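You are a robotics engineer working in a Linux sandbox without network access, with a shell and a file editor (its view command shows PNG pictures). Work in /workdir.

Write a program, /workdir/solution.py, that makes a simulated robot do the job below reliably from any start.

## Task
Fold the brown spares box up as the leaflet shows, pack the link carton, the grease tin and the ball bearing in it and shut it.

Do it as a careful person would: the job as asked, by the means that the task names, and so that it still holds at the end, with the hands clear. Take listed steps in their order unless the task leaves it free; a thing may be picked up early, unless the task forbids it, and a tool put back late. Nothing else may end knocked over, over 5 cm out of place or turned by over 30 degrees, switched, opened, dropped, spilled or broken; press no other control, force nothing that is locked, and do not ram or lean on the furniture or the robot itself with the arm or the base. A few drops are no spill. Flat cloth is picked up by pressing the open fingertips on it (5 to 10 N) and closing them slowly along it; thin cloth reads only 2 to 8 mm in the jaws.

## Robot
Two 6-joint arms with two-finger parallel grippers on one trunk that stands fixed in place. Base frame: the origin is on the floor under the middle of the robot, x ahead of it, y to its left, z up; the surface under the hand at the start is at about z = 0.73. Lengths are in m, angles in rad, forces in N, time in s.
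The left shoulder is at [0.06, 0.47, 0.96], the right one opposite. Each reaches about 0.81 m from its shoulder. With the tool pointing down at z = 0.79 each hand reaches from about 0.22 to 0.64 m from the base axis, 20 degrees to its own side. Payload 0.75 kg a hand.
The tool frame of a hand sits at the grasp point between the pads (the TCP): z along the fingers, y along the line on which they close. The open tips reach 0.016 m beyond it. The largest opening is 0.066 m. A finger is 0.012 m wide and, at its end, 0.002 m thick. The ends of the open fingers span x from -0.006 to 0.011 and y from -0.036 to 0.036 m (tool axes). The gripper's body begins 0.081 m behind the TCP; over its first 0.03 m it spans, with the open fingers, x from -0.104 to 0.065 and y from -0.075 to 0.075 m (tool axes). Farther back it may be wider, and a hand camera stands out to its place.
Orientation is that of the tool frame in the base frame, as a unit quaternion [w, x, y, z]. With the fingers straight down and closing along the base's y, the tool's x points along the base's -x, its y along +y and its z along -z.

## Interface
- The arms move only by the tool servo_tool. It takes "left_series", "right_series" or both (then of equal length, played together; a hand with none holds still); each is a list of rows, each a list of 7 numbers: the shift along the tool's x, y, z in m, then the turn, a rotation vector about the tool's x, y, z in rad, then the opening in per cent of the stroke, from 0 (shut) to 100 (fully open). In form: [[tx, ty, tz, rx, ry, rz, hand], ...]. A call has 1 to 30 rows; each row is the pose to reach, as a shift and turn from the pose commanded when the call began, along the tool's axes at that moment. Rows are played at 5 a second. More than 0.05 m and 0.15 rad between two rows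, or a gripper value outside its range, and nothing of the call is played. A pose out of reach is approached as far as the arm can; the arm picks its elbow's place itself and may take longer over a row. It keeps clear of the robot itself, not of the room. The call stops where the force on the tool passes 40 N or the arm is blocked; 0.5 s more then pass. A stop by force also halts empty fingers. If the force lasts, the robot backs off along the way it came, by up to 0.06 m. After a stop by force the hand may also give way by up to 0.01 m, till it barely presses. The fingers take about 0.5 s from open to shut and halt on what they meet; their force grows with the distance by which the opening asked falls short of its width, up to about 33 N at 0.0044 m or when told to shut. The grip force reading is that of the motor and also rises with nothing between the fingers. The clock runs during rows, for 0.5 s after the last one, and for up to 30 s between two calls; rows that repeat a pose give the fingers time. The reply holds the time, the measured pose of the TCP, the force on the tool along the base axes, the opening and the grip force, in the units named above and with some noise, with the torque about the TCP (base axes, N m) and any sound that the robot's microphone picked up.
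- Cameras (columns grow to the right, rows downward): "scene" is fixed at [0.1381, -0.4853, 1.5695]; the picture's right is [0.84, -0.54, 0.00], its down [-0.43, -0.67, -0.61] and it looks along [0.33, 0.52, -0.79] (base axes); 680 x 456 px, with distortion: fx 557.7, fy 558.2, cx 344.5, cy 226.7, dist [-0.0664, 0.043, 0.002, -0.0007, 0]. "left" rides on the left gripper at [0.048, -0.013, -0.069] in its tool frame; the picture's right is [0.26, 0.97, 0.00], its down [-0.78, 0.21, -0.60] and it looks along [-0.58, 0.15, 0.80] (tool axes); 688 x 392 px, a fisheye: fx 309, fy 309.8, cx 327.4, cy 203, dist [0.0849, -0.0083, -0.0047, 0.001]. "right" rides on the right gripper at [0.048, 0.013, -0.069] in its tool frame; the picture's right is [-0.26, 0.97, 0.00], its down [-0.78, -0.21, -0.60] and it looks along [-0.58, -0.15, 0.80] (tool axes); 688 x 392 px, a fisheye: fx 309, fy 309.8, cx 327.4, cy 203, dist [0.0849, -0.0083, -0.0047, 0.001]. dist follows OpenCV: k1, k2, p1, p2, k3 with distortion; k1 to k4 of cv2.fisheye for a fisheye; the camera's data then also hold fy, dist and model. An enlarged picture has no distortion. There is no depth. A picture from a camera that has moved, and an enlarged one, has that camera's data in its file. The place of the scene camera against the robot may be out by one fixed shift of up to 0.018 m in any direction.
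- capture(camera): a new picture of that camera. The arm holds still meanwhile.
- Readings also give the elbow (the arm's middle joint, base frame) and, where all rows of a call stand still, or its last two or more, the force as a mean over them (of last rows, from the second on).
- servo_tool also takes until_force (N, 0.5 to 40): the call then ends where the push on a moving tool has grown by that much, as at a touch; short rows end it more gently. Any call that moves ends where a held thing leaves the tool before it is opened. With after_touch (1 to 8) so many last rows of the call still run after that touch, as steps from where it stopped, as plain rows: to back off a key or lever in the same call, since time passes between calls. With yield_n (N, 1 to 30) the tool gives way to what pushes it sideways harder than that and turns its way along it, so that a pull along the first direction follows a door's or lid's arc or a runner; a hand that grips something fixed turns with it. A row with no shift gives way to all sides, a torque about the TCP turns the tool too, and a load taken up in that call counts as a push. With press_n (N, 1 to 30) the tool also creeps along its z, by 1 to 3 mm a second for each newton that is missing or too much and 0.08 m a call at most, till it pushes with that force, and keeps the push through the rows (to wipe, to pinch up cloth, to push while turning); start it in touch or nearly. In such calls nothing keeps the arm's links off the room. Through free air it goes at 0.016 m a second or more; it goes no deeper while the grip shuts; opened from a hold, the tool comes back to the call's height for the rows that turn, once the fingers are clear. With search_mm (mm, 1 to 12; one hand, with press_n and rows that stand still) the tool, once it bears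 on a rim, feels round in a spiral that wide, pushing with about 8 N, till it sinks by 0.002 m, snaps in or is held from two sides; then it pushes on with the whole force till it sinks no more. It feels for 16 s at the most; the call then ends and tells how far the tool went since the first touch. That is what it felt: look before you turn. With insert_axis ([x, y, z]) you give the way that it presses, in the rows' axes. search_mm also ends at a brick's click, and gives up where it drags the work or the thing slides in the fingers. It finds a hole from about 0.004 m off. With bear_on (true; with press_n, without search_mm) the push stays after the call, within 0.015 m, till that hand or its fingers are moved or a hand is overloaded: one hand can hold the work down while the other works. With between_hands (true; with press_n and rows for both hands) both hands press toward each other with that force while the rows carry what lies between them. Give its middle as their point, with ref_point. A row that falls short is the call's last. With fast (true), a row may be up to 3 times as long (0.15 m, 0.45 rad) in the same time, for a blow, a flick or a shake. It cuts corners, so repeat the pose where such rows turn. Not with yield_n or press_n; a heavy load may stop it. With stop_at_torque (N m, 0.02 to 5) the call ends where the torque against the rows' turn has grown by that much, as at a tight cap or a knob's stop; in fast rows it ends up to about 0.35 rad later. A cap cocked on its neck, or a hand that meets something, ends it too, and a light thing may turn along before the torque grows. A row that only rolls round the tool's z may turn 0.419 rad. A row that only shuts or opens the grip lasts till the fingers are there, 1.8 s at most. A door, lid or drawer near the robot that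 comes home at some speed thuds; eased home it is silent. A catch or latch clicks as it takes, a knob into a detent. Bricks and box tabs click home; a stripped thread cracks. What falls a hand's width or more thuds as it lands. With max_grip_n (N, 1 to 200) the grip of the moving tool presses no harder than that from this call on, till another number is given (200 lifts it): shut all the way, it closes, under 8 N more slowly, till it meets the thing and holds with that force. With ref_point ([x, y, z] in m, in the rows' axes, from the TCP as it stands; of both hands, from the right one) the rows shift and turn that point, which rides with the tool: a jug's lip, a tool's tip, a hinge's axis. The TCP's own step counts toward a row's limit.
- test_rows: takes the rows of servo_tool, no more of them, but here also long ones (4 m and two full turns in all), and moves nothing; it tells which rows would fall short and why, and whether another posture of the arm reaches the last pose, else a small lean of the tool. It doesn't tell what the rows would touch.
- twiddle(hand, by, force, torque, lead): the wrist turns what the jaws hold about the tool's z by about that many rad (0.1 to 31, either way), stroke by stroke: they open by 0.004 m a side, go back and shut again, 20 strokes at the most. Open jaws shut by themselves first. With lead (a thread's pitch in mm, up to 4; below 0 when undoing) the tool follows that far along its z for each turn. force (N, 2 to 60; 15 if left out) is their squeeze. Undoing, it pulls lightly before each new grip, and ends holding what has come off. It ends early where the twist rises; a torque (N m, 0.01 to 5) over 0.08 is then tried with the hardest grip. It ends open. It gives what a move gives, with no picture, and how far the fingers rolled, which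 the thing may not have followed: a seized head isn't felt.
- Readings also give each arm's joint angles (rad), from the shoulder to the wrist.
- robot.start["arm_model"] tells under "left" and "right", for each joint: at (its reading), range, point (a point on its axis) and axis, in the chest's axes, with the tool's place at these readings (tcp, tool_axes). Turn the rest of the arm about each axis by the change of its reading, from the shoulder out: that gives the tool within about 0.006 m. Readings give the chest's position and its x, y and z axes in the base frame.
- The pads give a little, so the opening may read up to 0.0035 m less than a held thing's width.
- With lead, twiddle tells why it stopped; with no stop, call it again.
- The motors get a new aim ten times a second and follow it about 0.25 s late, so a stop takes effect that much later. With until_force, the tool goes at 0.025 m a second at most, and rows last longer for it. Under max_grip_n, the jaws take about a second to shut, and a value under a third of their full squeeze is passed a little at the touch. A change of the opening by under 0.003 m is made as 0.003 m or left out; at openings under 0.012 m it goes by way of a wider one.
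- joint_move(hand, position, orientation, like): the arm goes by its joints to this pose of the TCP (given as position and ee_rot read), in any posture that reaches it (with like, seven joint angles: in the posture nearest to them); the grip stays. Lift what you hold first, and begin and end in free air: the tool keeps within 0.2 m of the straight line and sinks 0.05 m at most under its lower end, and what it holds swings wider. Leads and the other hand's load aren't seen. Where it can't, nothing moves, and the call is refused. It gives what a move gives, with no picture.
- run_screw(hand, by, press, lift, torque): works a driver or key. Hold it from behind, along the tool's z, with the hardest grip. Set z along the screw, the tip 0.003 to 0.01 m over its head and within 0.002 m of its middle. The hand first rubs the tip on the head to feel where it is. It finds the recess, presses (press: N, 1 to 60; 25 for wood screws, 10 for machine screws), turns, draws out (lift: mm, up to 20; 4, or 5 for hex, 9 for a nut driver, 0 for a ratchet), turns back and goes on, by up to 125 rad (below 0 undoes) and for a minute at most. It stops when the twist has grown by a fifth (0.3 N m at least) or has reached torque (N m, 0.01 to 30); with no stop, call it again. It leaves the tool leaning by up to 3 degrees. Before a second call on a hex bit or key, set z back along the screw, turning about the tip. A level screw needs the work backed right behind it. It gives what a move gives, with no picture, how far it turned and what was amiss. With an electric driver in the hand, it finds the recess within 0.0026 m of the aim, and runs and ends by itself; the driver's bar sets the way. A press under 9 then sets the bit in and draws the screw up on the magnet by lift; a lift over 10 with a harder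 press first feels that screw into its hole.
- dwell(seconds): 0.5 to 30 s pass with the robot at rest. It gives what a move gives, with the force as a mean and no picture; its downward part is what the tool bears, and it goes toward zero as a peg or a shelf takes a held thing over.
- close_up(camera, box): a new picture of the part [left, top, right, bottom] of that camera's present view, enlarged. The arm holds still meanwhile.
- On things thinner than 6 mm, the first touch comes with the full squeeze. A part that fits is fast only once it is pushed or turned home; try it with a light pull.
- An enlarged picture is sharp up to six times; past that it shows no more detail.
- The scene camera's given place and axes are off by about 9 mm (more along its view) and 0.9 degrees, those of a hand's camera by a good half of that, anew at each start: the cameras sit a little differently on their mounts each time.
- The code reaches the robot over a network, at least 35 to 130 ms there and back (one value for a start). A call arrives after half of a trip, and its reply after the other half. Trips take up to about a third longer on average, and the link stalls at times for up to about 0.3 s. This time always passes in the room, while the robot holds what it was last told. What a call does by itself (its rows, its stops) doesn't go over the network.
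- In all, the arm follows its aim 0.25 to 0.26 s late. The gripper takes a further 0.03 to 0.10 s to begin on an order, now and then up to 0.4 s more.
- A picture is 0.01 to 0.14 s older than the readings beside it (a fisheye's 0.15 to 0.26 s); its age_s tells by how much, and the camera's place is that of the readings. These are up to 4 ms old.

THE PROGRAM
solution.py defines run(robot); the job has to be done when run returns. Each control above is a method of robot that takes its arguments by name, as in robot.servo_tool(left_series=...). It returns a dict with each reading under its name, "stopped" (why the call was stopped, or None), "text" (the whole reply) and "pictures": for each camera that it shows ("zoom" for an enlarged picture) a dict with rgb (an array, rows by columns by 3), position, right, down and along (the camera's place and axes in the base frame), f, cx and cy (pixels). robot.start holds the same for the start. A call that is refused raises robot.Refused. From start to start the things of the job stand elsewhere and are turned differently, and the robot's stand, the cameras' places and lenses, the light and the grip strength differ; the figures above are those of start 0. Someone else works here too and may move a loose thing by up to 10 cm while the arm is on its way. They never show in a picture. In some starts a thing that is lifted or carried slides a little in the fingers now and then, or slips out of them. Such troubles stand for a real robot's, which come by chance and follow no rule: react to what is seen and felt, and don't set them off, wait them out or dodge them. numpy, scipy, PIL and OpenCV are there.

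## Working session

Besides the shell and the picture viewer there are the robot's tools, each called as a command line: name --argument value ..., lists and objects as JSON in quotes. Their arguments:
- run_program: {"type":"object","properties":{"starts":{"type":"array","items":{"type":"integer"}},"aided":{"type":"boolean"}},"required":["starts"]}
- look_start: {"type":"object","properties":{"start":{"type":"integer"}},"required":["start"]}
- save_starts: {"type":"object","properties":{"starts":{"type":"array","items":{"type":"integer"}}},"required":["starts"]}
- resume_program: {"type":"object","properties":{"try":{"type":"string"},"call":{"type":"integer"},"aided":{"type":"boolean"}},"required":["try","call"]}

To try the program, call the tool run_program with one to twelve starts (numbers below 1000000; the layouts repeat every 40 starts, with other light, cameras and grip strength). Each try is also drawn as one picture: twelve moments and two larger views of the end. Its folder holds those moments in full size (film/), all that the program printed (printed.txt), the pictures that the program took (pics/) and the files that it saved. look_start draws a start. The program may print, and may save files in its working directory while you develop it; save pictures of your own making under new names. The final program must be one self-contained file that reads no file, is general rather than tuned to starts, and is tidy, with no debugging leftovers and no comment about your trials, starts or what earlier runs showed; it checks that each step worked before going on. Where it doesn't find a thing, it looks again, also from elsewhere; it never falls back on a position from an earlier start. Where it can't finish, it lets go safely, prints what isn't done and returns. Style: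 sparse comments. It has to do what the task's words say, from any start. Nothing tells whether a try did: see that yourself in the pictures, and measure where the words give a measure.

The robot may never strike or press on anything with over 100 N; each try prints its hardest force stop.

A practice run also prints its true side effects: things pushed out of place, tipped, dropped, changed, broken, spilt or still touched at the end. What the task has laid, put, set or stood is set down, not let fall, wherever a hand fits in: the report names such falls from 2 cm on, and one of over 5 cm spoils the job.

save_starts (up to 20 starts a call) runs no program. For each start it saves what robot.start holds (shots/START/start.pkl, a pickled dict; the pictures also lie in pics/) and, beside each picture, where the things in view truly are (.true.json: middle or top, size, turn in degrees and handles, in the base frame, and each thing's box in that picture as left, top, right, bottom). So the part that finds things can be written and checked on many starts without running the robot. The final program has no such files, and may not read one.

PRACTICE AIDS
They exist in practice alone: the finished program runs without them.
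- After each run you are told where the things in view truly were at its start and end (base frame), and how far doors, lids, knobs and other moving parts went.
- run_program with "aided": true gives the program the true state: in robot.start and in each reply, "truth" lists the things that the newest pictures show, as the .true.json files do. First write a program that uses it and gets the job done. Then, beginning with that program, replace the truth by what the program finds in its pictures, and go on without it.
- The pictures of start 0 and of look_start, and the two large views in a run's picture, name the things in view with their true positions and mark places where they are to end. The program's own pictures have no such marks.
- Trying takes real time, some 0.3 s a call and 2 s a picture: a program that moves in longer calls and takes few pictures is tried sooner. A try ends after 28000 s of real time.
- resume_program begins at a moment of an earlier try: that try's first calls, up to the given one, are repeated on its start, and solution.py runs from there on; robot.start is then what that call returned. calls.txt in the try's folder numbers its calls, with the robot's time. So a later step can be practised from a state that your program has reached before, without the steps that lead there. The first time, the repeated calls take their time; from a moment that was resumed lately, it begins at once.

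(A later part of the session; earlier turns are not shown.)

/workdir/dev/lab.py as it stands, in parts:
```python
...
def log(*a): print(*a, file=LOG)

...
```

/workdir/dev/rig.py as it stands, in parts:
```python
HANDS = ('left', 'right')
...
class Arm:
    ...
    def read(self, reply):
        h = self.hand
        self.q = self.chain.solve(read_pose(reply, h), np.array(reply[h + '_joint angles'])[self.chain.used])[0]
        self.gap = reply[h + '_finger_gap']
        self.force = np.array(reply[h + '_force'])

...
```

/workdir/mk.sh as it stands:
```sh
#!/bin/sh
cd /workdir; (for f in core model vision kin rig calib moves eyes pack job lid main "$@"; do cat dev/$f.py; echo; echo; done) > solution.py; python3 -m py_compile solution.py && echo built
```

```bash
cd /workdir/dev; cat main.py lab.py x.py; cd ..; cat mkx.py rv.py lg.sh t9.py mont.py
```

```text
# Where the box stands for each stage so that both arms reach: y, and how y changes with the box's x.
PLACES = dict(prising=(0.16, 0.7), sides=(0.15, -0.3), front=(0.108, -0.75), packing=(-0.035, -0.3), lid=(-0.112, 0.9), wings=(-0.12, -0.3))
SIGNS = {'-': -1, '+': 1}


class Task(Lid):
    def survey(self, focus=0):
        """Takes the hands off the box and looks at it."""
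        holding = self.holder[0] if self.holder else None
        self.park(*[h for h in HANDS if h != holding])
        self.let_go()
        self.look(focus)

    def insist(self, what, done, act, focus=0, tries=3):
        """Repeats a step till the pictures show that it has worked."""
        for attempt in range(tries):
            if done():
                return
            self.note(f'{what} #{attempt}')
            try:
                act(attempt)
            except Trouble as trouble:
                self.note(f'TROUBLE {trouble}')
                self.back_off()
            self.survey(focus)
        if not done():
            raise Trouble(f'could not {what}')

    def back_off(self):
        holding = self.holder[0] if self.holder else None
        for hand in sorted(HANDS, key=lambda h: h == holding):
            arm = self.arms[hand]
            if arm.pose()[2, 3] < TABLE + 0.15:
                T = arm.pose()
                self.move(hand, T, gap=min(arm.gap + 0.012, STROKE), hold=2, max_grip_n=200)
                self.move(hand, T @ frame(p=[0, 0, -0.04]), step=0.012)
        self.holder = None

    def place(self, stage, within=0.008, turn=3):
        y, slope = PLACES[stage]
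        x = max(0.39, self.edges[0] + 0.078)
        goal = planar(x, y + slope * (x - 0.39), 0)

        def there():
            off = inv(goal) @ self.box
            return abs(off[0, 3]) < 0.008 and abs(off[1, 3]) < within and abs(yaw_of(off)) < turn

        self.insist('slide the box to its place', there, lambda _: self.drag(goal), 140 * (y < 0), 4)

    def prise(self, name, close, hinge, out, length, tilt=0):
        on_lid = PANELS[name][0] == 'lid'

        def act(attempt):
            self.place('lid' if on_lid else 'prising', 0.012, 4)
            self.pry(close, hinge, out, length, tilt, (2.7, 3.1, 2.3, 2.7)[attempt])

        self.insist(f'raise the {name}', lambda: self.angles[name] + self.angles['top'] * (name == 'inner') > 12 + 3 * (name != 'inner'), act, 160 * on_lid, 4)

    def raise_panels(self):
        self.place('prising')
        self.prise('inner', AY, (0, -136.6), -AY, 53.4, 12)
        for end, s in SIGNS.items():
            self.prise('side' + end, AX, (81.5 * s, 0), s * AX, 50.1)

    def fold_sides(self):
        for end, s in SIGNS.items():
            def act(attempt):
                self.hold('right', (-22 * s, -50), stance(-AX, 42), gap=STROKE)
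                self.fold_up('side' + end, 20, stance(AX, 22 if s > 0 else 14, 8 * s), STROKE, 154 + 6 * attempt, 6)

            self.place('sides', 0.016)
            self.insist('fold a side up', lambda: self.angles['side' + end] > 84, act)

    def least(self, kind):
        return min(self.angles[kind + end] for end in SIGNS)

    def fold_ears(self):
        def back(_):
            self.hold('right', (0, -56), stance(-AX, 43), 18)
            for name in ('bear-', 'bear+'):
                if self.angles[name] < 55:
                    self.fold_ear('left', name)

        def front(_):
            self.hold('left', (0, 28), stance(AX, 38), 18)
            for name in ('fear-', 'fear+'):
                if self.angles[name] < 55:
                    self.fold_ear('right', name)

        def upright(_):
            self.hold('right', (0, -40), stance(-AX, 38), 18)
            for name in ('side-', 'side+'):
                if self.angles[name] < 86:
                    self.nudge(name)

        self.place('sides', 0.016)
        self.insist('fold the back ears in', lambda: self.least('bear') > 55, back)
        self.place('front')
        self.insist('fold the front ears in', lambda: self.least('fear') > 55, front)
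        self.insist('set the sides upright', lambda: self.least('side') > 86, upright)

    def fold_front(self):
        def lift(_):
            self.hold('left', (8, 20), stance(AX, 42), 25)
            self.lift_front()

        def roll(_):
            self.hold('left', (8, 20), stance(AX, 42), 25)
            if self.angles['front'] < 80:
                self.roll_in()
            self.press_wall()

        self.insist('crease the inner wall', lambda: self.angles['top'] + self.angles['inner'] > 55, lambda _: self.crease_inner())
        self.place('front', 0.012, 15)
        self.insist('raise the front wall', lambda: self.angles['front'] > 12, lift)
        self.insist('roll the inner wall in', lambda: self.angles['front'] > 85 and self.angles['top'] > 80, roll)

    def crease_ears(self):
        def pinch(_):
            self.grip_front()
            for name in ('bear-', 'bear+'):
                if self.angles[name] < 87:
                    self.pinch_ear(name)
            self.park('left')
            self.release_front()

        self.insist('crease the back ears', lambda: self.least('bear') > 87, pinch)

    def pack(self):
        self.stow()
        self.place('packing')
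        for name in THINGS:
            self.find_things()
            if not self.grasp(name):
                raise Trouble(f'could not grasp the {name}')
            self.put_in(name)
        self.survey(120)

    def raise_lid_panels(self):
        self.place('lid')
        for end, s in SIGNS.items():
            self.prise('wing' + end, AX, (77 * s, 235), s * AX, 41.6)
        self.prise('flap', AY, (0, 300), AY, 40)

    def fold_lid_panels(self):
        for end, s in (('+', 1), ('-', -1)):
            def act(attempt):
                self.hold('right', (-25 * s, 173), stance(AX, -22), 20, 0.03)
                self.fold_up('wing' + end, 254, stance(AX, 20 if s > 0 else 10, 7 * s), STROKE, 166 + 3 * attempt, 5)

            self.place('wings', 0.014)
            self.insist('fold a wing up', lambda: self.angles['wing' + end] > 95, act, 160)

        def flap(attempt):
            self.hold('right', (0, 170), stance(AX, -23), 20, 0.045)
            self.fold_up('flap', 0, stance(AY, 0, 20), 0.04, 120 + 8 * attempt)

        self.insist('fold the flap up', lambda: self.angles['flap'] > 52, flap, 160)

    def shut(self):
        def act(_):
            self.grip_front()
            self.lift_lid()
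            self.look(160, ['left'])
            self.swing_lid()
            self.look(0, ['right'])
            self.tuck()
            self.lift_off('right')
            self.move('left', frame(p=self.force([0, 0.03, 0])) @ self.arms['left'].goal)

        self.insist('shut the lid', lambda: self.angles['back'] + self.angles['lid'] > 174, act, tries=1)

    def begin(self):
        self.box = calibrate(self)
        self.angles = dict.fromkeys(PANELS, 0.0)
        self.edges = table_edges([self.overview(i) for i in (1, 0)])

    STEPS = ('begin', 'stow', 'raise_panels', 'fold_sides', 'fold_ears', 'fold_front', 'crease_ears', 'pack', 'raise_lid_panels', 'fold_lid_panels', 'shut')
import pickle, time, os, traceback
np.set_printoptions(suppress=True, linewidth=200)
NAMES = {'left side': 'side-', 'right side': 'side+', 'left front ear': 'fear-', 'right front ear': 'fear+', 'left back ear': 'bear-', 'right back ear': 'bear+',
         'front wall': 'front', 'wall top': 'top', 'inner wall': 'inner', 'back wall': 'back', 'lid': 'lid', 'lid flap': 'flap', 'left lid wing': 'wing-', 'right lid wing': 'wing+'}
PIVOTS = {'inner': (0, -143.3), 'top': (0, -136.6), 'front': (0, -86.6), 'back': (0, 86.6), 'lid': (0, 136.7), 'side+': (81.5, 0), 'side-': (-81.5, 0), 'fear+': (107.3, -83.2),
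          'fear-': (-107.3, -83.2), 'bear+': (107.3, 83.2), 'bear-': (-107.3, 83.2), 'wing+': (76.8, 218.3), 'wing-': (-76.8, 218.3)}
LOG = open('log.txt', 'a', buffering=1)
def log(*a): print(*a, file=LOG)

class Spy:
    """Development wrapper: counts calls and keeps the truth."""
    def __init__(self, robot):
        self._r, self.start, self.n, self.truth, self.fresh, self.file, self.t = robot, robot.start, 0, {}, {}, None, 0
        self.Refused = robot.Refused
        self._note(robot.start)
    def _note(self, r):
        for t in r.get('truth') or []: self.truth[t['name']] = self.fresh[t['name']] = t
        for k, pic in (r.get('pictures') or {}).items():
            self.file = f'v{self.n:04d}_{k}'
            if self.n: cv2.imwrite(self.file + '.png', pic['rgb'][:, :, ::-1]); pickle.dump({a: b for a, b in pic.items() if a != 'rgb'}, open(self.file + '.pkl', 'wb'))
        self.t = r.get('time', self.t)
    def __getattr__(self, name):
        def call(**kw):
            r = getattr(self._r, name)(**kw); self.n += 1; self._note(r)
            for line in r['text'].split('\n'):
                if line and not re.match(r'(taken|time|stops so far|left_|right_|chest|.*joints allow|.*times; it has|.*picture|.*\.png)', line): log('  TEXT', self.n, line[:260])
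            return r
        return call

class Lab(Task):
    trace = ''; aided = True; peeks = True; shown = {}
    def note(self, text): log(f'[{self.robot.n} {self.robot.t:.0f}s] {text}')
    def checkpoint(self, name, quiet=False):
        d = {k: v for k, v in self.__dict__.items() if k not in ('robot', 'reply', 'arms', 'scene')}
        d['_arms'] = {h: {k: (v.__dict__ if k in ('chain', 'lens') else v) for k, v in a.__dict__.items()} for h, a in self.arms.items()}
        d['_scene'], d['_n'], d['_truth'] = self.scene.__dict__, self.robot.n, self.robot.truth
        pickle.dump(d, open(f'ck_{name}.pkl', 'wb')); quiet or self.note(f'=== checkpoint {name}')
    @classmethod
    def restore(cls, robot, path):
        d = pickle.load(open(path, 'rb')); g = cls.__new__(cls)
        def mk(c, dd):
            o = c.__new__(c); o.__dict__.update(dd); return o
        g.__dict__.update({k: v for k, v in d.items() if k[0] != '_'})
        g.robot, g.reply, g.scene = Spy(robot), robot.start, mk(Camera, d['_scene'])
        g.robot.n = d['_n']; g.robot.truth = {**d['_truth'], **g.robot.truth}
        g.arms = {h: mk(Arm, {k: mk(Chain, v) if k == 'chain' else mk(Camera, v) if k == 'lens' else v for k, v in a.items()}) for h, a in d['_arms'].items()}
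        return g
    def read_truth(self):
        """True pose (refined from the pivots) and angles, from the freshest pictures."""
        fresh = {NAMES[n[17:]]: t for n, t in self.robot.fresh.items() if n[17:] in NAMES}
        self.true_angles = A = {**getattr(self, 'true_angles', {}), **{n: t['now'] for n, t in fresh.items()}}
        b = self.robot.truth['brown spares box']; B = planar(*b['centre'][:2], b['yaw'])
        use = [n for n in fresh if n in PIVOTS]
        if len(use) > 4 and not b['tilt']:
            P = np.array([on_panel(n, *PIVOTS[n], A)[:2] for n in use]); Q = np.array([fresh[n]['pivot'][:2] for n in use])
            p, q = P - P.mean(0), Q - Q.mean(0); yaw = np.degrees(np.arctan2((p[:, 0] * q[:, 1] - p[:, 1] * q[:, 0]).sum(), (p * q).sum()))
            B = planar(*(Q.mean(0) - rot(UP, yaw)[:2, :2] @ P.mean(0)), yaw)
        return getattr(self, 'gauge', np.eye(4)) @ B, A, [n for n in NAMES.values() if n not in fresh], b
    def report(self, tag, B, A, missing, b):
        d = inv(self.box) @ B
        changed = {n: v for n, v in A.items() if abs(v - self.shown.get(n, 0)) > 1.5}; self.shown = {**self.shown, **changed}
        self.note(f"  {tag} | " + ' '.join(f'{n}={v:.0f}' for n, v in sorted(changed.items())) + ' ' + '?' * len(missing) + f" | off {d[0, 3] * 1000:.0f} {d[1, 3] * 1000:.0f} {yaw_of(d):.1f}"
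                  + (f" z{b['centre'][2] * 1000 - 731:.0f} tilt{b['tilt']}" if b['tilt'] or b['centre'][2] > 0.7325 else ''))
    def keep(self, kind, **kw):
        with open('views.pkl', 'ab') as f: pickle.dump(dict(kind=kind, n=self.robot.n, **kw), f)
    def hand_picture(self, hand):
        cam = super().hand_picture(hand); cam.meta = (self.robot.file, cam.T, self.arms[hand].mount, self.arms[hand].gap); return cam
    def begin(self):
        super().begin(); self.robot.fresh = {}
        self.scene_picture(apply(self.box, [0, 0.07, 0]), 0.5)
        self.gauge = self.box @ inv(self.read_truth()[0]); self.note(f'edges {np.round(self.edges, 3)} views {[(a, b, float(c)) for a, b, c in self.views[:-1] if c > 5 or b < 100]} gauge {(apply(self.gauge, self.box[:3, 3]) - self.box[:3, 3]).round(4) * 1000} {yaw_of(self.gauge):.2f}')
    def survey(self, focus=0):
        self.robot.fresh = {}; self.scene_picture(apply(self.box, [0, focus / 1000, 0.02]), 0.5); self.early = self.read_truth()[2]
        super().survey(focus); self.checkpoint(str(self.robot.n), True)
    def look(self, focus=0, hands=HANDS):
        self.robot.fresh = {}
        cams = self.watch(focus, hands)
        sc = self.scene_picture(apply(self.box, [0, focus / 1000, 0.02]), 0.5); file = self.robot.file
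        t = list(self.read_truth()); t[2] = [n for n in t[2] if n in getattr(self, 'early', t[2])]; self.early = list(NAMES.values())
        self.report(f'look ({t[0][0, 3]:.3f} {t[0][1, 3]:.3f} {yaw_of(t[0]):.0f})', *t)
        self.keep('box', cams={**{h: c.meta for h, c in cams.items()}, 'scene': (file, sc.T)}, before=(self.box, dict(self.angles)), box=t[0], angles=dict(t[1]), missing=t[2], focus=focus,
                  hands={h: (a.pose(), a.gap) for h, a in self.arms.items()})
        self.box, self.angles = t[0], {**self.angles, **t[1]}
        if self.holder: self.holder = (*self.holder[:2], inv(self.arms[self.holder[0]].pose()) @ self.box)
    def peek(self, tag='', h=None, k=0, size=0.4, at=(0, 0, 30)):
        if not self.peeks: return
        self.robot.fresh = {}; self.scene_picture(apply(self.box, np.array(at) / 1000), size)
        self.report(f'peek {tag} ' + ('' if h is None else f"tip {self.tip(h, k).round(1)} F {self.arms[h].force} gap {self.arms[h].gap * 1000:.0f}"), *self.read_truth())
    def true_thing(self, n):
        if n not in self.robot.fresh: self.scene_picture(np.array(self.robot.truth[n]['centre']) if n in self.robot.truth else np.array([0.47, -0.2, 0.74]), 0.3)
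        t = self.robot.truth[n]; return self.gauge @ planar(*t['centre'][:2], t['yaw'])
    def find_things(self, names=THINGS):
        self.robot.fresh = {}; cam = self.overview(0)
        self.things = {n: self.true_thing(n) for n in names}
        self.keep('things', cam=cam.meta, things=dict(self.things), box=self.box, angles=dict(self.angles))
    def refind(self, name):
        self.robot.fresh = {}; cam = self.hand_picture('right'); old = self.things[name]
        self.things[name] = self.true_thing(name)
        if np.linalg.norm(old[:2, 3] - self.things[name][:2, 3]) > 0.004: self.note(f'MOVED {name} {old[:2, 3].round(3)} {self.things[name][:2, 3].round(3)}')
        self.keep('thing', cam=cam.meta, name=name, things=dict(self.things), box=self.box, angles=dict(self.angles))
    def play(self, paths, **kw):
        try: super().play(paths, **kw)
        finally:
            for h in paths:
                if h[0] in self.trace:
                    a = self.arms[h]; e = np.degrees(rotvec(a.goal[:3, :3].T @ a.pose()[:3, :3]))
                    f = lambda v: ','.join(f'{x:.1f}' for x in v)
                    log(f"     {self.robot.n}{h[0]} {f(self.tip(h, -1))} / {f(self.tip(h, 1))} g{a.gap * 1000:.1f}/{self.reply[h + '_grip_force']:.0f} F{','.join(f'{x:.0f}' for x in a.force)} d{','.join(f'{x:.0f}' for x in (a.pose() - a.goal)[:3, 3] * 1000)} r{f(e)}")
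    def pry(self, *a, **k):
        self.trace = 'l'
        try: super().pry(*a, **k)
        finally: self.trace = ''
    def steps(self, first='begin', last='shut'):
        S = self.STEPS
        for step in S[S.index(first):S.index(last) + 1]:
            try:
                if step != 'begin': self.checkpoint(step)
                getattr(self, step)()
            except (Trouble, self.robot.Refused) as e:
                self.note(f'FAILED {step}: {e}'); print('FAILED', step, e); return
            except Exception:
                traceback.print_exc(); return
        self.checkpoint('end'); print('done', self.robot.n, round(self.robot.t))
RESUMES = [(131.3, '/workdir/runs/069_start25/ck_raise_panels.pkl', "g.steps('raise_panels')")]
def run(robot):
    t = robot.start['time']
    if t < 1: return Lab(Spy(robot)).steps()
    _, path, code = min(RESUMES, key=lambda r: abs(r[0] - t)); g = Lab.restore(robot, path); log(path, t)
    exec(code, {**globals(), 'g': g})
"""mkx.py run:checkpoint[:code] ... -> dev/x.py that resumes each; whole runs use steps()."""
import sys,pickle,os,re
rows=[]
for a in sys.argv[1:]:
    run,ck,*code=a.split(':',2); path=f'/workdir/runs/{run}/ck_{ck}.pkl'; n=pickle.load(open(path,'rb'))['_n']
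    t=float([l for l in open(f'runs/{run}/calls.txt') if l.split()[0]==str(n)][0].split()[1])
    rows.append((t,path,code[0] if code else f"g.steps('{ck}')")); print(run,'call',n,'t',t)
open('dev/x.py','w').write(f'''RESUMES = {rows!r}
def run(robot):
    t = robot.start['time']
    if t < 1: return Lab(Spy(robot)).steps()
    _, path, code = min(RESUMES, key=lambda r: abs(r[0] - t)); g = Lab.restore(robot, path); log(path, t)
    exec(code, {{**globals(), 'g': g}})
''')
os.system('./mk.sh lab x')
import pickle,sys
def views(run):
    out=[]
    with open(f'/workdir/runs/{run}/views.pkl','rb') as f:
        while True:
            try: out.append(pickle.load(f))
            except EOFError: return out
if __name__=='__main__':
    for v in views(sys.argv[1]):
        if v['kind']=='box': print(v['n'],v['missing'],{k:round(a) for k,a in v['angles'].items() if abs(a)>1})
#!/bin/sh
grep -v '^     [0-9]*[lr] ' /workdir/runs/$1/log.txt | grep -v 'shove\| rake ' | sed 's/the commanded pose is now the measured one//; s/(the readings are from after the stop)//; s/ ???* | off/ | off/' | cut -c1-${2:-170}
import sys,pickle,os
os.chdir('/tmp'); sys.path.insert(0,'/workdir')
from solution import *
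np.set_printoptions(suppress=True,linewidth=200,precision=3)
st=pickle.load(open('/workdir/shots/12/start.pkl','rb'))
class R_:
    start=st; Refused=Exception
def dry(run,ck,code,show):
    g=Lab.restore(R_(),f'/workdir/runs/{run}/ck_{ck}.pkl'); g.peeks=False; n=[g.robot.n]
    def servo(**kw):
        n[0]+=1; rep=dict(text='',stopped=None)
        for h in HANDS:
            a=g.arms[h]; q=a.q; T=a.chain.forward(q)[0]
            for i,r in enumerate(kw.get(h+'_series',[])):
                T=a.cmd@frame(Rot.from_rotvec(r[3:6]).as_matrix(),r[:3]); q,m=a.chain.solve(T,q)
                if n[0] in show: print(n[0],h,i+1,T[:3,3],q)
            if h+'_series' in kw: q=a.chain.solve(g._goal[h],q+a.offset)[0]-a.offset; T=a.chain.forward(q)[0]
            Q=np.zeros(7); Q[a.chain.used]=q; x,y,z,w=Rot.from_matrix(T[:3,:3]).as_quat()
            rep.update({h+'_position':T[:3,3],h+'_ee_rot':[w,x,y,z],h+'_joint angles':Q,h+'_finger_gap':kw[h+'_series'][-1][6]*STROKE/100 if h+'_series' in kw else a.gap,h+'_force':np.zeros(3),h+'_grip_force':0})
        return rep
    class F:
        n=0;t=0;servo_tool=staticmethod(servo)
        def joint_move(s,**k): return servo()
    g.robot=F(); g._goal={}
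    old=Arm.orders
    def orders(a,rows):
        o=old(a,rows); g._goal[a.hand]=o[:30][-1]['goal']; return o
    Arm.orders=orders
    try: exec(code,{**globals(),'g':g})
    finally: Arm.orders=old
if __name__=='__main__': dry(sys.argv[1],sys.argv[2],sys.argv[3],eval(sys.argv[4]))
import sys,cv2,numpy as np,glob
def montage(files,cols=3,w=680,out='pics/m.png'):
    ims=[]
    for f in files:
        i=cv2.imread(f) if isinstance(f,str) else f
        i=cv2.resize(i,(w,int(i.shape[0]*w/i.shape[1])),interpolation=cv2.INTER_AREA)
        if isinstance(f,str): cv2.putText(i,f.split('/')[-1][:-4],(4,16),0,0.5,(0,255,255),1)
        ims.append(i)
    rows=[]
    for r in range(0,len(ims),cols):
        row=ims[r:r+cols]; h=max(i.shape[0] for i in row)
        row=[np.pad(i,((0,h-i.shape[0]),(0,0),(0,0))) for i in row]
        row+= [np.zeros((h,w,3),np.uint8)]*(cols-len(row))
        rows.append(np.hstack(row))
    cv2.imwrite(out,np.vstack(rows))
if __name__=='__main__':
    run=sorted(glob.glob(f'runs/*{sys.argv[1]}_start*'))[-1] if sys.argv[1]!='-' else sorted(glob.glob('runs/*'))[-1]
    fs=sorted(f for f in glob.glob(run+'/pics/*.png') if not f.split('/')[-1].startswith('000'))
    sel=sys.argv[2] if len(sys.argv)>2 else ':'
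    cols=int(sys.argv[3]) if len(sys.argv)>3 else 3
    w=int(sys.argv[4]) if len(sys.argv)>4 else 600
    if len(sys.argv)>5: fs=[f for f in fs if sys.argv[5] in f.split('/')[-1]]
    fs=eval(f'fs[{sel}]') if ':' in sel else [fs[int(i)] for i in sel.split(',')]
    montage(fs,cols,w)
```

```bash
cd /workdir; ls runs | tail -30; ./lg.sh 072_start33 200 | tail -30; ./lg.sh 072_start7 200 | tail -20
```

```text
058_start12
059_start12
060_start12
061_start12
061_start21
061_start3
061_start7
062_start12
063_start12
064_start12
065_start12
065_start2
065_start25
065_start33
066_start25
067_start12
067_start2
067_start25
067_start33
069_start12
069_start2
069_start25
069_start38
070_start12
071_start25
072_start2
072_start25
072_start33
072_start38
072_start7
[79 132s]   look (0.390 0.141 2) |  | off -2 -21 1.7
[79 132s] slide the box to its place #1
[93 155s]   look (0.392 0.161 2) |  ? | off 3 -2 0.7
[93 155s] raise the inner #0
[111 194s]   look (0.392 0.173 2) | inner=18  | off -0 12 -0.5
[111 194s] raise the side- #0
[111 194s] slide the box to its place #0
[125 217s]   look (0.390 0.159 2) |  ? | off 0 -0 -0.1
[142 253s]   look (0.402 0.161 3) | side-=22  | off 12 2 0.8
[142 253s] raise the side+ #0
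[142 253s] slide the box to its place #0
[164 295s]   look (0.395 0.158 1) |  ? | off 6 -1 1.5
[181 332s]   look (0.385 0.159 1) | side+=24  | off -10 1 -0.2
[181 332s] === checkpoint fold_sides
[181 332s] fold a side up #0
[190 358s]   peek top tip [-46.   18.4  18.2] F [-6.7 -3.1  7. ] gap 66 | bear-=-63 fear-=-63 side-=156 | off -0 0 0.1
[200 375s]   look (0.385 0.160 1) | bear-=-33 fear-=-33 side-=91 ? | off 1 1 -0.3
[200 375s] fold a side up #0
[210 402s]   peek top tip [45.1 21.1 16.4] F [ 9.4 -1.8  7.7] gap 66 | bear+=-72 fear+=-72 side+=159 | off -1 0 0.4
[220 418s]   look (0.384 0.160 1) | bear+=-38 fear+=-38 side+=92  | off -1 0 0.5
[220 418s] === checkpoint fold_ears
[220 418s] fold the back ears in #0
  TEXT 225 stopped in row 18 (left hand): the force on the tool passed its limit at 40 N ; 
[225 432s] TROUBLE stopped in row 18 (left hand): the force on the tool passed its limit at 40 N ; 
[239 457s]   look (0.385 0.160 2) | side-=88  | off 1 0 0.2
[239 457s] fold the back ears in #1
[248 476s]   peek top tip [-47.7  58.6  23.8] F [-1.1  2.4  1.5] gap 0 | bear-=130 side-=82 | off -2 -1 0.8
  TEXT 251 stopped in row 12 (left hand): the force on the tool passed its limit at 43 N ; 
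[251 482s] TROUBLE stopped in row 12 (left hand): the force on the tool passed its limit at 43 N ; 
[259 493s] FAILED fold_ears: row 1 steps farther than a row can; nothing moved
[227 426s] fold a side up #1
[238 454s]   peek top tip [-43.6  21.1  16.5] F [-6.1 -0.5 12.3] gap 66 | bear-=-75 fear-=-75 side-=160 | off 1 1 -0.0
[248 472s]   look (0.385 0.164 1) | bear-=-42 fear-=-42 side-=94  | off 1 1 -0.1
[248 472s] fold a side up #0
[259 500s]   peek top tip [45.8 20.4 17.6] F [ 9.8 -2.3  6.4] gap 66 | bear+=-70 fear+=-70 side+=158 side-=91 | off -0 0 0.0
[269 518s]   look (0.384 0.164 1) | bear+=-37 fear+=-37 side+=92  | off -0 1 0.0
[269 518s] === checkpoint fold_ears
[269 518s] fold the back ears in #0
  TEXT 276 left hand out of reach, approached as far as the arm can: row 18 (row 18: the arm would meet the robot's body; short by 0.008 m and 0.0 rad)
[276 534s] TROUBLE left hand out of reach, approached as far as the arm can: row 18 (row 18: the arm would meet the robot's body; short by 0.008 m and 0.0 rad)
[290 560s]   look (0.385 0.163 1) | side-=83  | off 1 -1 -0.1
[290 560s] fold the back ears in #1
  TEXT 297 left hand out of reach, approached as far as the arm can: row 18 (row 18: the arm would meet the robot's body; short by 0.02 m and 0.017 rad)
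[297 576s] TROUBLE left hand out of reach, approached as far as the arm can: row 18 (row 18: the arm would meet the robot's body; short by 0.02 m and 0.017 rad)
[311 602s]   look (0.385 0.163 1) | side-=78  | off 1 0 0.2
[311 602s] fold the back ears in #2
  TEXT 317 left hand out of reach, approached as far as the arm can: row 18 (row 18: the arm would meet the robot's body; short by 0.029 m and 0.017 rad)
[317 617s] TROUBLE left hand out of reach, approached as far as the arm can: row 18 (row 18: the arm would meet the robot's body; short by 0.029 m and 0.017 rad)
[331 644s]   look (0.388 0.164 2) | side-=75  | off 3 1 0.4
[331 644s] FAILED fold_ears: could not fold the back ears in
```

```bash
cd /workdir; python3 t9.py 072_start33 fold_ears "g.hold('right', (0, -56), stance(-AX, 43), 18); g.fold_ear('left','bear-')" "range(220,232)" 2>&1 | tail -120 | cut -c1-150
```

```text
221 right 1 [ 0.275 -0.521  1.003] [-0.213 -0.46   2.208 -0.02   1.366 -0.158]
221 right 2 [ 0.281 -0.489  0.996] [-0.101 -0.476  2.243  0.017  1.318 -0.12 ]
221 right 3 [ 0.286 -0.46   0.988] [ 0.004 -0.468  2.267  0.046  1.265 -0.093]
221 right 4 [ 0.29  -0.432  0.979] [ 0.107 -0.45   2.285  0.074  1.205 -0.07 ]
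221 right 5 [ 0.295 -0.403  0.972] [ 0.206 -0.426  2.296  0.099  1.139 -0.053]
221 right 6 [ 0.3   -0.374  0.965] [ 0.298 -0.392  2.3    0.122  1.067 -0.045]
221 right 7 [ 0.308 -0.344  0.963] [ 0.384 -0.349  2.281  0.146  0.994 -0.052]
221 right 8 [ 0.313 -0.314  0.957] [ 0.461 -0.299  2.268  0.17   0.92  -0.071]
221 right 9 [ 0.318 -0.286  0.949] [ 0.53  -0.242  2.25   0.197  0.847 -0.096]
221 right 10 [ 0.322 -0.257  0.942] [ 0.591 -0.18   2.225  0.227  0.778 -0.133]
221 right 11 [ 0.326 -0.228  0.935] [ 0.644 -0.114  2.192  0.262  0.714 -0.182]
221 right 12 [ 0.33  -0.199  0.928] [ 0.691 -0.045  2.151  0.303  0.657 -0.244]
221 right 13 [ 0.334 -0.171  0.921] [ 0.732  0.026  2.104  0.349  0.608 -0.317]
221 right 14 [ 0.339 -0.143  0.915] [ 0.768  0.099  2.049  0.402  0.567 -0.4  ]
221 right 15 [ 0.343 -0.114  0.908] [ 0.8    0.173  1.986  0.459  0.535 -0.492]
221 right 16 [ 0.347 -0.086  0.901] [ 0.827  0.248  1.915  0.519  0.514 -0.589]
221 right 17 [ 0.352 -0.058  0.894] [ 0.851  0.325  1.836  0.578  0.503 -0.688]
221 right 18 [ 0.356 -0.03   0.887] [ 0.872  0.404  1.748  0.632  0.501 -0.784]
221 right 19 [ 0.359 -0.002  0.88 ] [ 0.891  0.484  1.65   0.679  0.514 -0.872]
221 right 20 [0.364 0.026 0.873] [ 0.908  0.568  1.541  0.716  0.532 -0.95 ]
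221 right 21 [0.368 0.054 0.867] [ 0.922  0.657  1.417  0.74   0.56  -1.015]
221 right 22 [0.372 0.082 0.86 ] [ 0.936  0.752  1.275  0.751  0.598 -1.065]
221 right 23 [0.377 0.11  0.853] [ 0.948  0.857  1.107  0.744  0.649 -1.097]
221 right 24 [0.375 0.107 0.825] [ 0.948  0.895  1.129  0.786  0.614 -1.145]
221 right 25 [0.376 0.109 0.807] [ 0.948  0.936  1.119  0.825  0.588 -1.193]
221 right 26 [0.378 0.111 0.788] [ 0.948  0.98   1.101  0.865  0.565 -1.241]
222 right 1 [0.378 0.111 0.77 ] [ 0.948  1.018  1.09   0.897  0.548 -1.28 ]
223 right 1 [0.378 0.111 0.766] [ 0.948  1.028  1.087  0.905  0.544 -1.289]
223 right 2 [0.378 0.111 0.761] [ 0.948  1.039  1.082  0.912  0.54  -1.298]
223 right 3 [0.378 0.111 0.761] [ 0.948  1.039  1.082  0.912  0.54  -1.298]
224 right 1 [0.372 0.103 0.746] [ 0.948  1.047  1.106  0.902  0.542 -1.299]
224 right 2 [0.37  0.1   0.738] [ 0.948  1.056  1.113  0.897  0.544 -1.299]
224 right 3 [0.367 0.096 0.729] [ 0.948  1.065  1.12   0.892  0.546 -1.299]
224 right 4 [0.364 0.091 0.719] [ 0.948  1.075  1.128  0.886  0.548 -1.299]
224 right 5 [0.364 0.091 0.719] [ 0.948  1.075  1.128  0.886  0.548 -1.299]
225 left 1 [0.259 0.522 1.003] [-0.254 -0.463  2.212 -0.004  1.44  -0.263]
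225 left 2 [0.259 0.502 0.992] [-0.19  -0.486  2.264  0.03   1.385 -0.335]
225 left 3 [0.26  0.485 0.98 ] [-0.135 -0.498  2.313  0.059  1.328 -0.398]
225 left 4 [0.26  0.468 0.968] [-0.078 -0.503  2.359  0.09   1.268 -0.463]
225 left 5 [0.26  0.451 0.956] [-0.02  -0.497  2.401  0.122  1.205 -0.532]
225 left 6 [0.261 0.434 0.943] [ 0.037 -0.481  2.439  0.156  1.139 -0.604]
225 left 7 [0.261 0.417 0.931] [ 0.095 -0.462  2.472  0.193  1.069 -0.683]
225 left 8 [0.261 0.4   0.92 ] [ 0.151 -0.435  2.501  0.234  0.998 -0.77 ]
225 left 9 [0.261 0.382 0.908] [ 0.206 -0.399  2.525  0.281  0.925 -0.866]
225 left 10 [0.261 0.365 0.897] [ 0.259 -0.355  2.543  0.336  0.852 -0.975]
225 left 11 [0.262 0.348 0.885] [ 0.31  -0.301  2.554  0.402  0.781 -1.099]
225 left 12 [0.262 0.33  0.874] [ 0.358 -0.241  2.559  0.479  0.715 -1.241]
225 left 13 [0.266 0.31  0.866] [ 0.403 -0.174  2.545  0.571  0.658 -1.4  ]
225 left 14 [0.268 0.291 0.856] [ 0.446 -0.103  2.531  0.675  0.61  -1.577]
225 left 15 [0.268 0.273 0.845] [ 0.486 -0.028  2.513  0.788  0.575 -1.766]
225 left 16 [0.263 0.274 0.816] [ 0.486  0.07   2.548  0.959  0.499 -1.959]
225 left 17 [0.264 0.272 0.791] [ 0.485  0.178  2.558  1.193  0.444 -2.215]
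225 left 18 [0.268 0.269 0.767] [ 0.485  0.291  2.551  1.471  0.418 -2.513]
226 left 1 [0.284 0.27  0.768] [ 0.451  0.306  2.506  1.388  0.433 -2.445]
226 left 2 [0.291 0.275 0.768] [ 0.422  0.312  2.491  1.343  0.443 -2.426]
226 left 3 [0.298 0.28  0.768] [ 0.393  0.319  2.474  1.3    0.454 -2.408]
226 left 4 [0.305 0.282 0.768] [ 0.376  0.327  2.453  1.261  0.463 -2.383]
226 left 5 [0.312 0.284 0.768] [ 0.359  0.336  2.432  1.223  0.472 -2.358]
226 left 6 [0.323 0.284 0.768] [ 0.345  0.352  2.391  1.168  0.485 -2.311]
226 left 7 [0.334 0.281 0.768] [ 0.343  0.369  2.35   1.12   0.495 -2.262]
226 left 8 [0.341 0.273 0.769] [ 0.362  0.383  2.309  1.075  0.505 -2.204]
226 left 9 [0.344 0.268 0.77 ] [ 0.372  0.385  2.292  1.054  0.508 -2.171]
226 left 10 [0.347 0.264 0.772] [ 0.382  0.388  2.274  1.031  0.513 -2.136]
226 left 11 [0.35  0.254 0.775] [ 0.408  0.391  2.243  0.991  0.519 -2.068]
226 left 12 [0.342 0.25  0.78 ] [ 0.433  0.361  2.273  1.013  0.502 -2.063]
226 left 13 [0.335 0.244 0.781] [ 0.458  0.351  2.288  1.029  0.491 -2.057]
226 left 14 [0.337 0.235 0.776] [ 0.484  0.38   2.256  1.017  0.486 -2.026]
226 left 15 [0.335 0.225 0.776] [ 0.514  0.386  2.244  1.011  0.478 -1.991]
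226 left 16 [0.33  0.216 0.776] [ 0.545  0.387  2.24   1.022  0.468 -1.967]
226 left 17 [0.33  0.216 0.776] [ 0.545  0.387  2.24   1.022  0.468 -1.967]
226 left 18 [0.33  0.216 0.776] [ 0.545  0.387  2.24   1.022  0.468 -1.967]
226 right 1 [0.364 0.091 0.719] [ 0.948  1.075  1.128  0.886  0.549 -1.299]
226 right 2 [0.363 0.091 0.719] [ 0.948  1.075  1.128  0.886  0.549 -1.299]
226 right 3 [0.363 0.091 0.719] [ 0.949  1.075  1.128  0.886  0.549 -1.299]
226 right 4 [0.362 0.092 0.719] [ 0.95   1.075  1.128  0.886  0.549 -1.299]
226 right 5 [0.362 0.092 0.719] [ 0.951  1.075  1.128  0.886  0.549 -1.299]
226 right 6 [0.36  0.093 0.719] [ 0.954  1.075  1.128  0.887  0.55  -1.299]
226 right 7 [0.359 0.094 0.72 ] [ 0.956  1.075  1.127  0.888  0.55  -1.299]
226 right 8 [0.359 0.095 0.721] [ 0.957  1.074  1.125  0.889  0.55  -1.299]
226 right 9 [0.36  0.095 0.721] [ 0.956  1.074  1.124  0.889  0.549 -1.299]
226 right 10 [0.361 0.095 0.722] [ 0.954  1.074  1.123  0.889  0.549 -1.299]
226 right 11 [0.365 0.093 0.723] [ 0.948  1.073  1.122  0.889  0.548 -1.299]
226 right 12 [0.368 0.092 0.723] [ 0.944  1.073  1.121  0.889  0.547 -1.299]
226 right 13 [0.369 0.092 0.724] [ 0.943  1.072  1.121  0.889  0.547 -1.299]
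226 right 14 [0.37  0.092 0.724] [ 0.94   1.072  1.12   0.889  0.546 -1.299]
226 right 15 [0.372 0.091 0.724] [ 0.938  1.072  1.119  0.888  0.545 -1.299]
226 right 16 [0.374 0.09  0.724] [ 0.935  1.072  1.119  0.887  0.545 -1.299]
226 right 17 [0.374 0.09  0.724] [ 0.935  1.072  1.119  0.887  0.545 -1.299]
226 right 18 [0.374 0.09  0.724] [ 0.935  1.072  1.119  0.887  0.545 -1.299]
227 left 1 [0.332 0.229 0.777] [ 0.509  0.373  2.26   1.018  0.479 -1.997]
227 left 2 [0.337 0.236 0.78 ] [ 0.481  0.362  2.265  1.014  0.485 -2.018]
227 left 3 [0.337 0.25  0.78 ] [ 0.439  0.351  2.292  1.03   0.495 -2.073]
227 right 1 [0.371 0.088 0.72 ] [ 0.937  1.074  1.127  0.886  0.548 -1.299]
227 right 2 [0.367 0.089 0.719] [ 0.942  1.075  1.128  0.886  0.549 -1.299]
227 right 3 [0.367 0.089 0.719] [ 0.942  1.075  1.128  0.886  0.549 -1.299]
228 left 1 [0.336 0.27  0.78 ] [ 0.379  0.336  2.325  1.039  0.509 -2.143]
```

```bash
cd /workdir; ./lg.sh 072_start2 220 | sed -n '14,50p'; grep -n "shove" runs/072_start2/log.txt | sed -n '8,20p'; sed -n '190,206p' runs/072_start2/calls.txt | cut -c1-150; ls runs/072_start2 | grep -v '^v0\|^ck_'
```

```text
[177 308s]   look (0.436 0.187 2) |  ? | off 8 -0 2.4
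[196 348s]   look (0.421 0.189 1) | side+=24  | off -15 2 -0.7
[196 348s] === checkpoint fold_sides
[196 348s] slide the box to its place #0
  TEXT 201 stopped in row 2 (left hand): the force on the tool passed its limit at 79 N ; 
[201 356s] TROUBLE stopped in row 2 (left hand): the force on the tool passed its limit at 79 N ; 
[212 373s]   look (0.334 0.193 -26) |  ? | off -87 7 -27.5
[212 373s] slide the box to its place #1
[240 426s]   look (0.412 0.145 -8) |  ? | off -19 5 -8.8
[240 426s] slide the box to its place #2
[265 472s]   look (0.429 0.139 -1) |  ? | off -4 -2 -2.5
[265 472s] fold a side up #0
[276 500s]   peek top tip [-45.8  19.2  17.9] F [-6.3 -1.5  7.9] gap 66 | bear-=-68 fear-=-68 side-=158 | off -0 0 0.1
[286 517s]   look (0.430 0.139 -1) | bear-=-37 fear-=-37 side-=92  | off 1 0 -0.0
[286 517s] fold a side up #0
[297 545s]   peek top tip [47.2 20.5 16.5] F [7.7 0.1 9.7] gap 66 | bear+=-72 fear+=-73 side+=159 | off -1 -1 0.1
[307 562s]   look (0.429 0.139 -1) | bear+=-38 fear+=-38 side+=92  | off -0 0 0.2
[307 562s] === checkpoint fold_ears
[307 562s] fold the back ears in #0
[316 582s]   peek top tip [-45.5  59.1  21.7] F [-1.9  2.   0.8] gap 0 | bear-=128 side-=80 | off -1 -1 0.8
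  TEXT 320 stopped in row 2 (left hand): the force on the tool passed its limit at 42 N ; 
[320 588s] TROUBLE stopped in row 2 (left hand): the force on the tool passed its limit at 42 N ; 
[336 614s]   look (0.427 0.138 -0) | bear-=66 side+=83  | off -1 -1 0.5
[336 614s] fold the back ears in #1
[345 636s]   peek top tip [58.2 55.4 27.4] F [-1.7  1.5  1.4] gap 0 | bear+=143 | off 1 0 -0.6
[356 652s]   look (0.427 0.138 -0) | bear+=74  | off 1 0 -0.6
[356 652s] slide the box to its place #0
[372 678s]   look (0.427 0.078 -1) |   | off -2 0 -0.9
[372 678s] fold the front ears in #0
[381 698s]   peek top tip [-58.4 -56.2  25.5] F [-1.8 -3.7  1.6] gap 0 | fear-=137 side-=72 | off 0 0 -0.2
[386 709s]   peek top tip [ 55.6 -56.6  24.6] F [-3.5 -3.8  1.4] gap 0 | fear+=136 fear-=71 side-=75 | off 1 -0 0.3
[397 726s]   look (0.427 0.079 -2) | fear+=71 ? | off 1 -0 -0.5
[397 726s] set the sides upright #0
[418 766s]   look (0.427 0.080 -2) | side+=92 side-=92  | off -0 1 0.2
[418 766s] === checkpoint fold_front
[418 766s] crease the inner wall #0
[428 786s]   peek top tip [ -36.8 -110.2   36.4] F [ -7.6 -11.8  11.5] gap 15 | fear+=73 fear-=73 inner=44 top=91 | off -1 -1 0.9
45:[165 285s]     shove miss [2. 1.] F [-11.8  -0.1  21.4] [-3.  2.] F [ 7.   3.2 15.4]
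66:[219 386s]     shove miss [-1. -3.] F [-7.1  5.7 16.5]
67:[226 400s]     shove miss [ 0. -2.] F [10.5 -0.8 16. ] [ 5. -3.] F [-10.5   1.3  18.9]
68:[227 401s]     shove miss [ 1. -1.] F [ 7.3 -0.1 21.9] [ 5. -3.] F [-9.9  4.8 18.4]
69:[228 402s]     shove miss [ 1. -1.] F [ 4.7  0.7 22.3] [ 5. -3.] F [-11.4   3.3  18.9]
72:[245 435s]     shove miss [-0. -1.] F [-9.4  4.  19.8]
73:[251 447s]     shove miss [-1. -3.] F [10.6  0.1 16.8] [ 4. -2.] F [-10.2  -0.3  16.7]
74:[252 448s]     shove miss [-0. -3.] F [10.3  2.2 22.9] [ 3. -2.] F [-8.   4.4 17.1]
75:[253 449s]     shove miss [-0. -3.] F [ 9.5  4.3 22.5] [ 2. -2.] F [-6.3  7.4 16.8]
93:[363 664s]     shove miss [1. 0.] F [-0.9  7.4 16.9]
123:[549 991s]     shove miss [2. 2.] F [-0.2  8.5 16.2]
124:[554 1001s]     shove miss [0. 0.] F [ 6.4 -7.1 14.1] [ 2. -1.] F [-2.4  2.   7.8]
129:[616 1109s]     shove miss [ 1. -2.] F [ 1.6  8.5 15.6]
190 334.6 s close_up
191 339.4 s servo_tool
192 343.8 s servo_tool
193 343.9 s capture
194 343.9 s capture
195 347.6 s servo_tool
196 347.7 s close_up
197 351.9 s servo_tool
198 352.7 s servo_tool
199 353.9 s servo_tool
200 355.5 s servo_tool
201 356.3 s servo_tool
202 357.5 s servo_tool
203 358.9 s servo_tool
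204 358.9 s close_up
205 360.4 s servo_tool
206 361.2 s joint_move
calls.txt
film
film.png
log.txt
pics
printed.txt
solution.py
views.pkl
```

```bash
cd /workdir; python3 - <<'E'
s=open('dev/lab.py').read()
s=s.replace("""            return r
        return call""","""            if r.get('stopped') and 'left the tool' not in r['stopped']:
                for h in HANDS:
                    log('  STOP', h, 'before', self.last.get(h + '_position'), self.last.get(h + '_force'), 'after', r[h + '_position'], r[h + '_force'], r[h + '_joint angles'], np.round(kw.get(h + '_series', [[0]])[:3], 3).tolist())
            if 'left_position' in r: self.last = r
            return r
        return call""").replace("        self.Refused = robot.Refused\n","        self.Refused, self.last = robot.Refused, robot.start\n")
open('dev/lab.py','w').write(s)
E
python3 mkx.py "072_start2:fold_sides:g.trace='l'
y, slope = PLACES['sides']; goal=planar(0.428,y+slope*0.038,0)
tilt = max(g.least_tilt('left', apply(B, [0, 0.175, 0]), AX, 16) for B in (g.box, goal))
g.hold('left', (0, 175), stance(AX, tilt), 18, STROKE); g.peek('held','left',0,0.6)
try: g.shove({'left': (planar(*goal[:2, 3], yaw_of(g.box)) @ inv(g.holder[2]), 18)})
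except Trouble as e: log(e)
g.peek('after','left',0,0.6)"
```

```text
built
072_start2 call 196 t 347.7
```

resume_program --try "072_start2" --call 196 --aided true

```text
start 2: the program ran to its end; ended at 358 s after 7 calls; force stops 0; side effects: spares box lid is still touched; picture: runs/073_start2/film.png
truly, at the start (base frame, m): brown spares box middle [0.466, 0.181, 0.731], turned 1.0 degrees; link carton middle [0.613, -0.127, 0.739], turned -173.0 degrees; brown spares box inside top [0.466, 0.183, 0.733], turned 1.0 degrees; grease tin middle [0.521, -0.08, 0.739], turned -31.0 degrees; ball bearing middle [0.438, -0.13, 0.739], turned 100.0 degrees; brown spares box back wall middle [0.465, 0.293, 0.731], turned to -0.0 degrees (shut 90.0, open 0.0); brown spares box left back ear middle [0.358, 0.291, 0.731], turned to 0.0 degrees (shut 90.0, open 0.0); brown spares box left side middle [0.359, 0.18, 0.731], turned to -0.0 degrees (shut 90.0, open 0.0); brown spares box right back ear middle [0.571, 0.294, 0.731], turned to 0.0 degrees (shut 90.0, open 0.0); brown spares box right side middle [0.573, 0.182, 0.731], turned to -0.0 degrees (shut 90.0, open 0.0); brown spares box lid middle [0.463, 0.399, 0.731], turned to 0.0 degrees (shut 90.0, open 0.0); brown spares box front wall middle [0.468, 0.069, 0.731], turned to -0.0 degrees (shut 90.0, open 0.0); brown spares box left lid wing middle [0.367, 0.401, 0.731], turned to 0.0 degrees (shut 90.0, open 0.0); brown spares box left front ear middle [0.361, 0.067, 0.731], turned to -0.0 degrees (shut 90.0, open 0.0); brown spares box wall top middle [0.468, 0.041, 0.731], turned to -0.0 degrees (shut 90.0, open 0.0); brown spares box right lid wing middle [0.56, 0.404, 0.731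], turned to 0.0 degrees (shut 90.0, open 0.0)
truly, at the end (base frame, m): brown spares box middle [0.424, 0.137, 0.732], turned 1.0 degrees; link carton middle [0.559, -0.234, 0.739], turned -173.0 degrees; brown spares box inside top [0.424, 0.139, 0.733], turned 1.0 degrees; grease tin middle [0.477, -0.233, 0.739], turned -32.0 degrees; ball bearing middle [0.393, -0.23, 0.739], turned 100.0 degrees; brown spares box lid middle [0.421, 0.356, 0.731], turned to 0.0 degrees (shut 90.0, open 0.0); brown spares box back wall middle [0.422, 0.249, 0.731], turned to -0.0 degrees (shut 90.0, open 0.0); brown spares box left lid wing middle [0.324, 0.357, 0.731], turned to 0.1 degrees (shut 90.0, open 0.0); brown spares box right lid wing middle [0.517, 0.36, 0.732], turned to 0.1 degrees (shut 90.0, open 0.0); brown spares box left back ear middle [0.318, 0.247, 0.741], turned to -0.0 degrees (shut 90.0, open 0.0); brown spares box right back ear middle [0.527, 0.25, 0.742], turned to 0.0 degrees (shut 90.0, open 0.0); brown spares box lid flap middle [0.419, 0.457, 0.732], turned to 0.4 degrees (shut 90.0, open 0.0); brown spares box left side middle [0.319, 0.136, 0.741], turned to 23.3 degrees (shut 90.0, open 0.0); brown spares box right side middle [0.528, 0.139, 0.742], turned to 24.4 degrees (shut 90.0, open 0.0); brown spares box front wall middle [0.426, 0.026, 0.732], turned to -0.0 degrees (shut 90.0, open 0.0); wheel fork middle [0.374, -0.461, 0.751], turned -87.0 degrees
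truly, parts that move: brown spares box back wall turns from 90 (shut) to 0 (open) degrees: -0 at the start, -0 to 0.1 on the way, -0 at the end; brown spares box left back ear turns from 90 (shut) to 0 (open) degrees: 0 at the start, 0 to 0 on the way, -0 at the end; brown spares box left side turns from 90 (shut) to 0 (open) degrees: -0 at the start, -0 to 56.5 on the way, 23.3 at the end; brown spares box right back ear turns from 90 (shut) to 0 (open) degrees: 0 at the start, 0 to 0 on the way, 0 at the end; brown spares box right side turns from 90 (shut) to 0 (open) degrees: -0 at the start, -0.1 to 54.8 on the way, 24.4 at the end; brown spares box lid turns from 90 (shut) to 0 (open) degrees: 0 at the start, 0 to 0 on the way, 0 at the end; brown spares box front wall turns from 90 (shut) to 0 (open) degrees: -0 at the start, -0.1 to 0.4 on the way, -0 at the end; brown spares box left lid wing turns from 90 (shut) to 0 (open) degrees: 0 at the start, 0 to 0.1 on the way, 0.1 at the end
```

```bash
cd /workdir; cat runs/073_start2/log.txt | cut -c1-250; diff <(sed -n '/def drag/,/def grip_front/p' runs/072_start2/solution.py) <(sed -n '/def drag/,/def grip_front/p' solution.py); ls runs/072_start2/v0{19,20,21}*.png
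```

```text
/workdir/runs/072_start2/ck_fold_sides.pkl 347.7
     197l -33.1,173.3,27.7 / 32.9,173.3,27.8 g66.0/0 F1,0,2 d-0,-2,-0 r-0.1,0.0,-0.0
     198l -33.7,175.7,9.9 / 32.3,175.5,9.7 g66.0/0 F-1,-0,1 d-1,1,-0 r0.2,0.2,0.1
     199l -32.3,175.7,4.0 / 33.0,175.7,3.7 g65.3/0 F-5,2,12 d0,1,3 r0.2,0.2,-0.1
     200l -31.8,175.5,3.6 / 33.5,175.5,3.7 g65.3/0 F4,-3,15 d0,-0,-0 r-0.1,0.2,0.1
[201 356s]   peek held tip [  0.8 175.5   3.7] F [ 4.2 -2.7 15. ] gap 65 |  ???? | off 2 -1 -0.1
     202l -27.5,123.4,3.4 / 38.5,123.1,3.7 g66.0/0 F-0,7,17 d-1,-2,-0 r-0.0,-0.0,0.3
[202 358s]     shove miss [1. 2.] F [-0.3  6.6 17.2]
[203 358s]   peek after tip [  5.5 123.3   3.5] F [-0.3  6.6 17.2] gap 66 |  ???? | off 5 -51 -0.4
runs/072_start2/v0190_zoom.png
runs/072_start2/v0193_left.png
runs/072_start2/v0194_right.png
runs/072_start2/v0196_zoom.png
runs/072_start2/v0204_zoom.png
runs/072_start2/v0209_left.png
runs/072_start2/v0210_right.png
runs/072_start2/v0212_zoom.png
```

```bash
cd /workdir; python3 mkx.py "072_start2:fold_sides:g.trace='l'
y, slope = PLACES['sides']; x=max(0.39, g.edges[0] + 0.078); goal=planar(x,y+slope*(x-0.39),0); log(goal)
try: g.drag(goal)
except Trouble as e: log(e)
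g.peek('after','left',0,0.6)"
```

```text
built
072_start2 call 196 t 347.7
```

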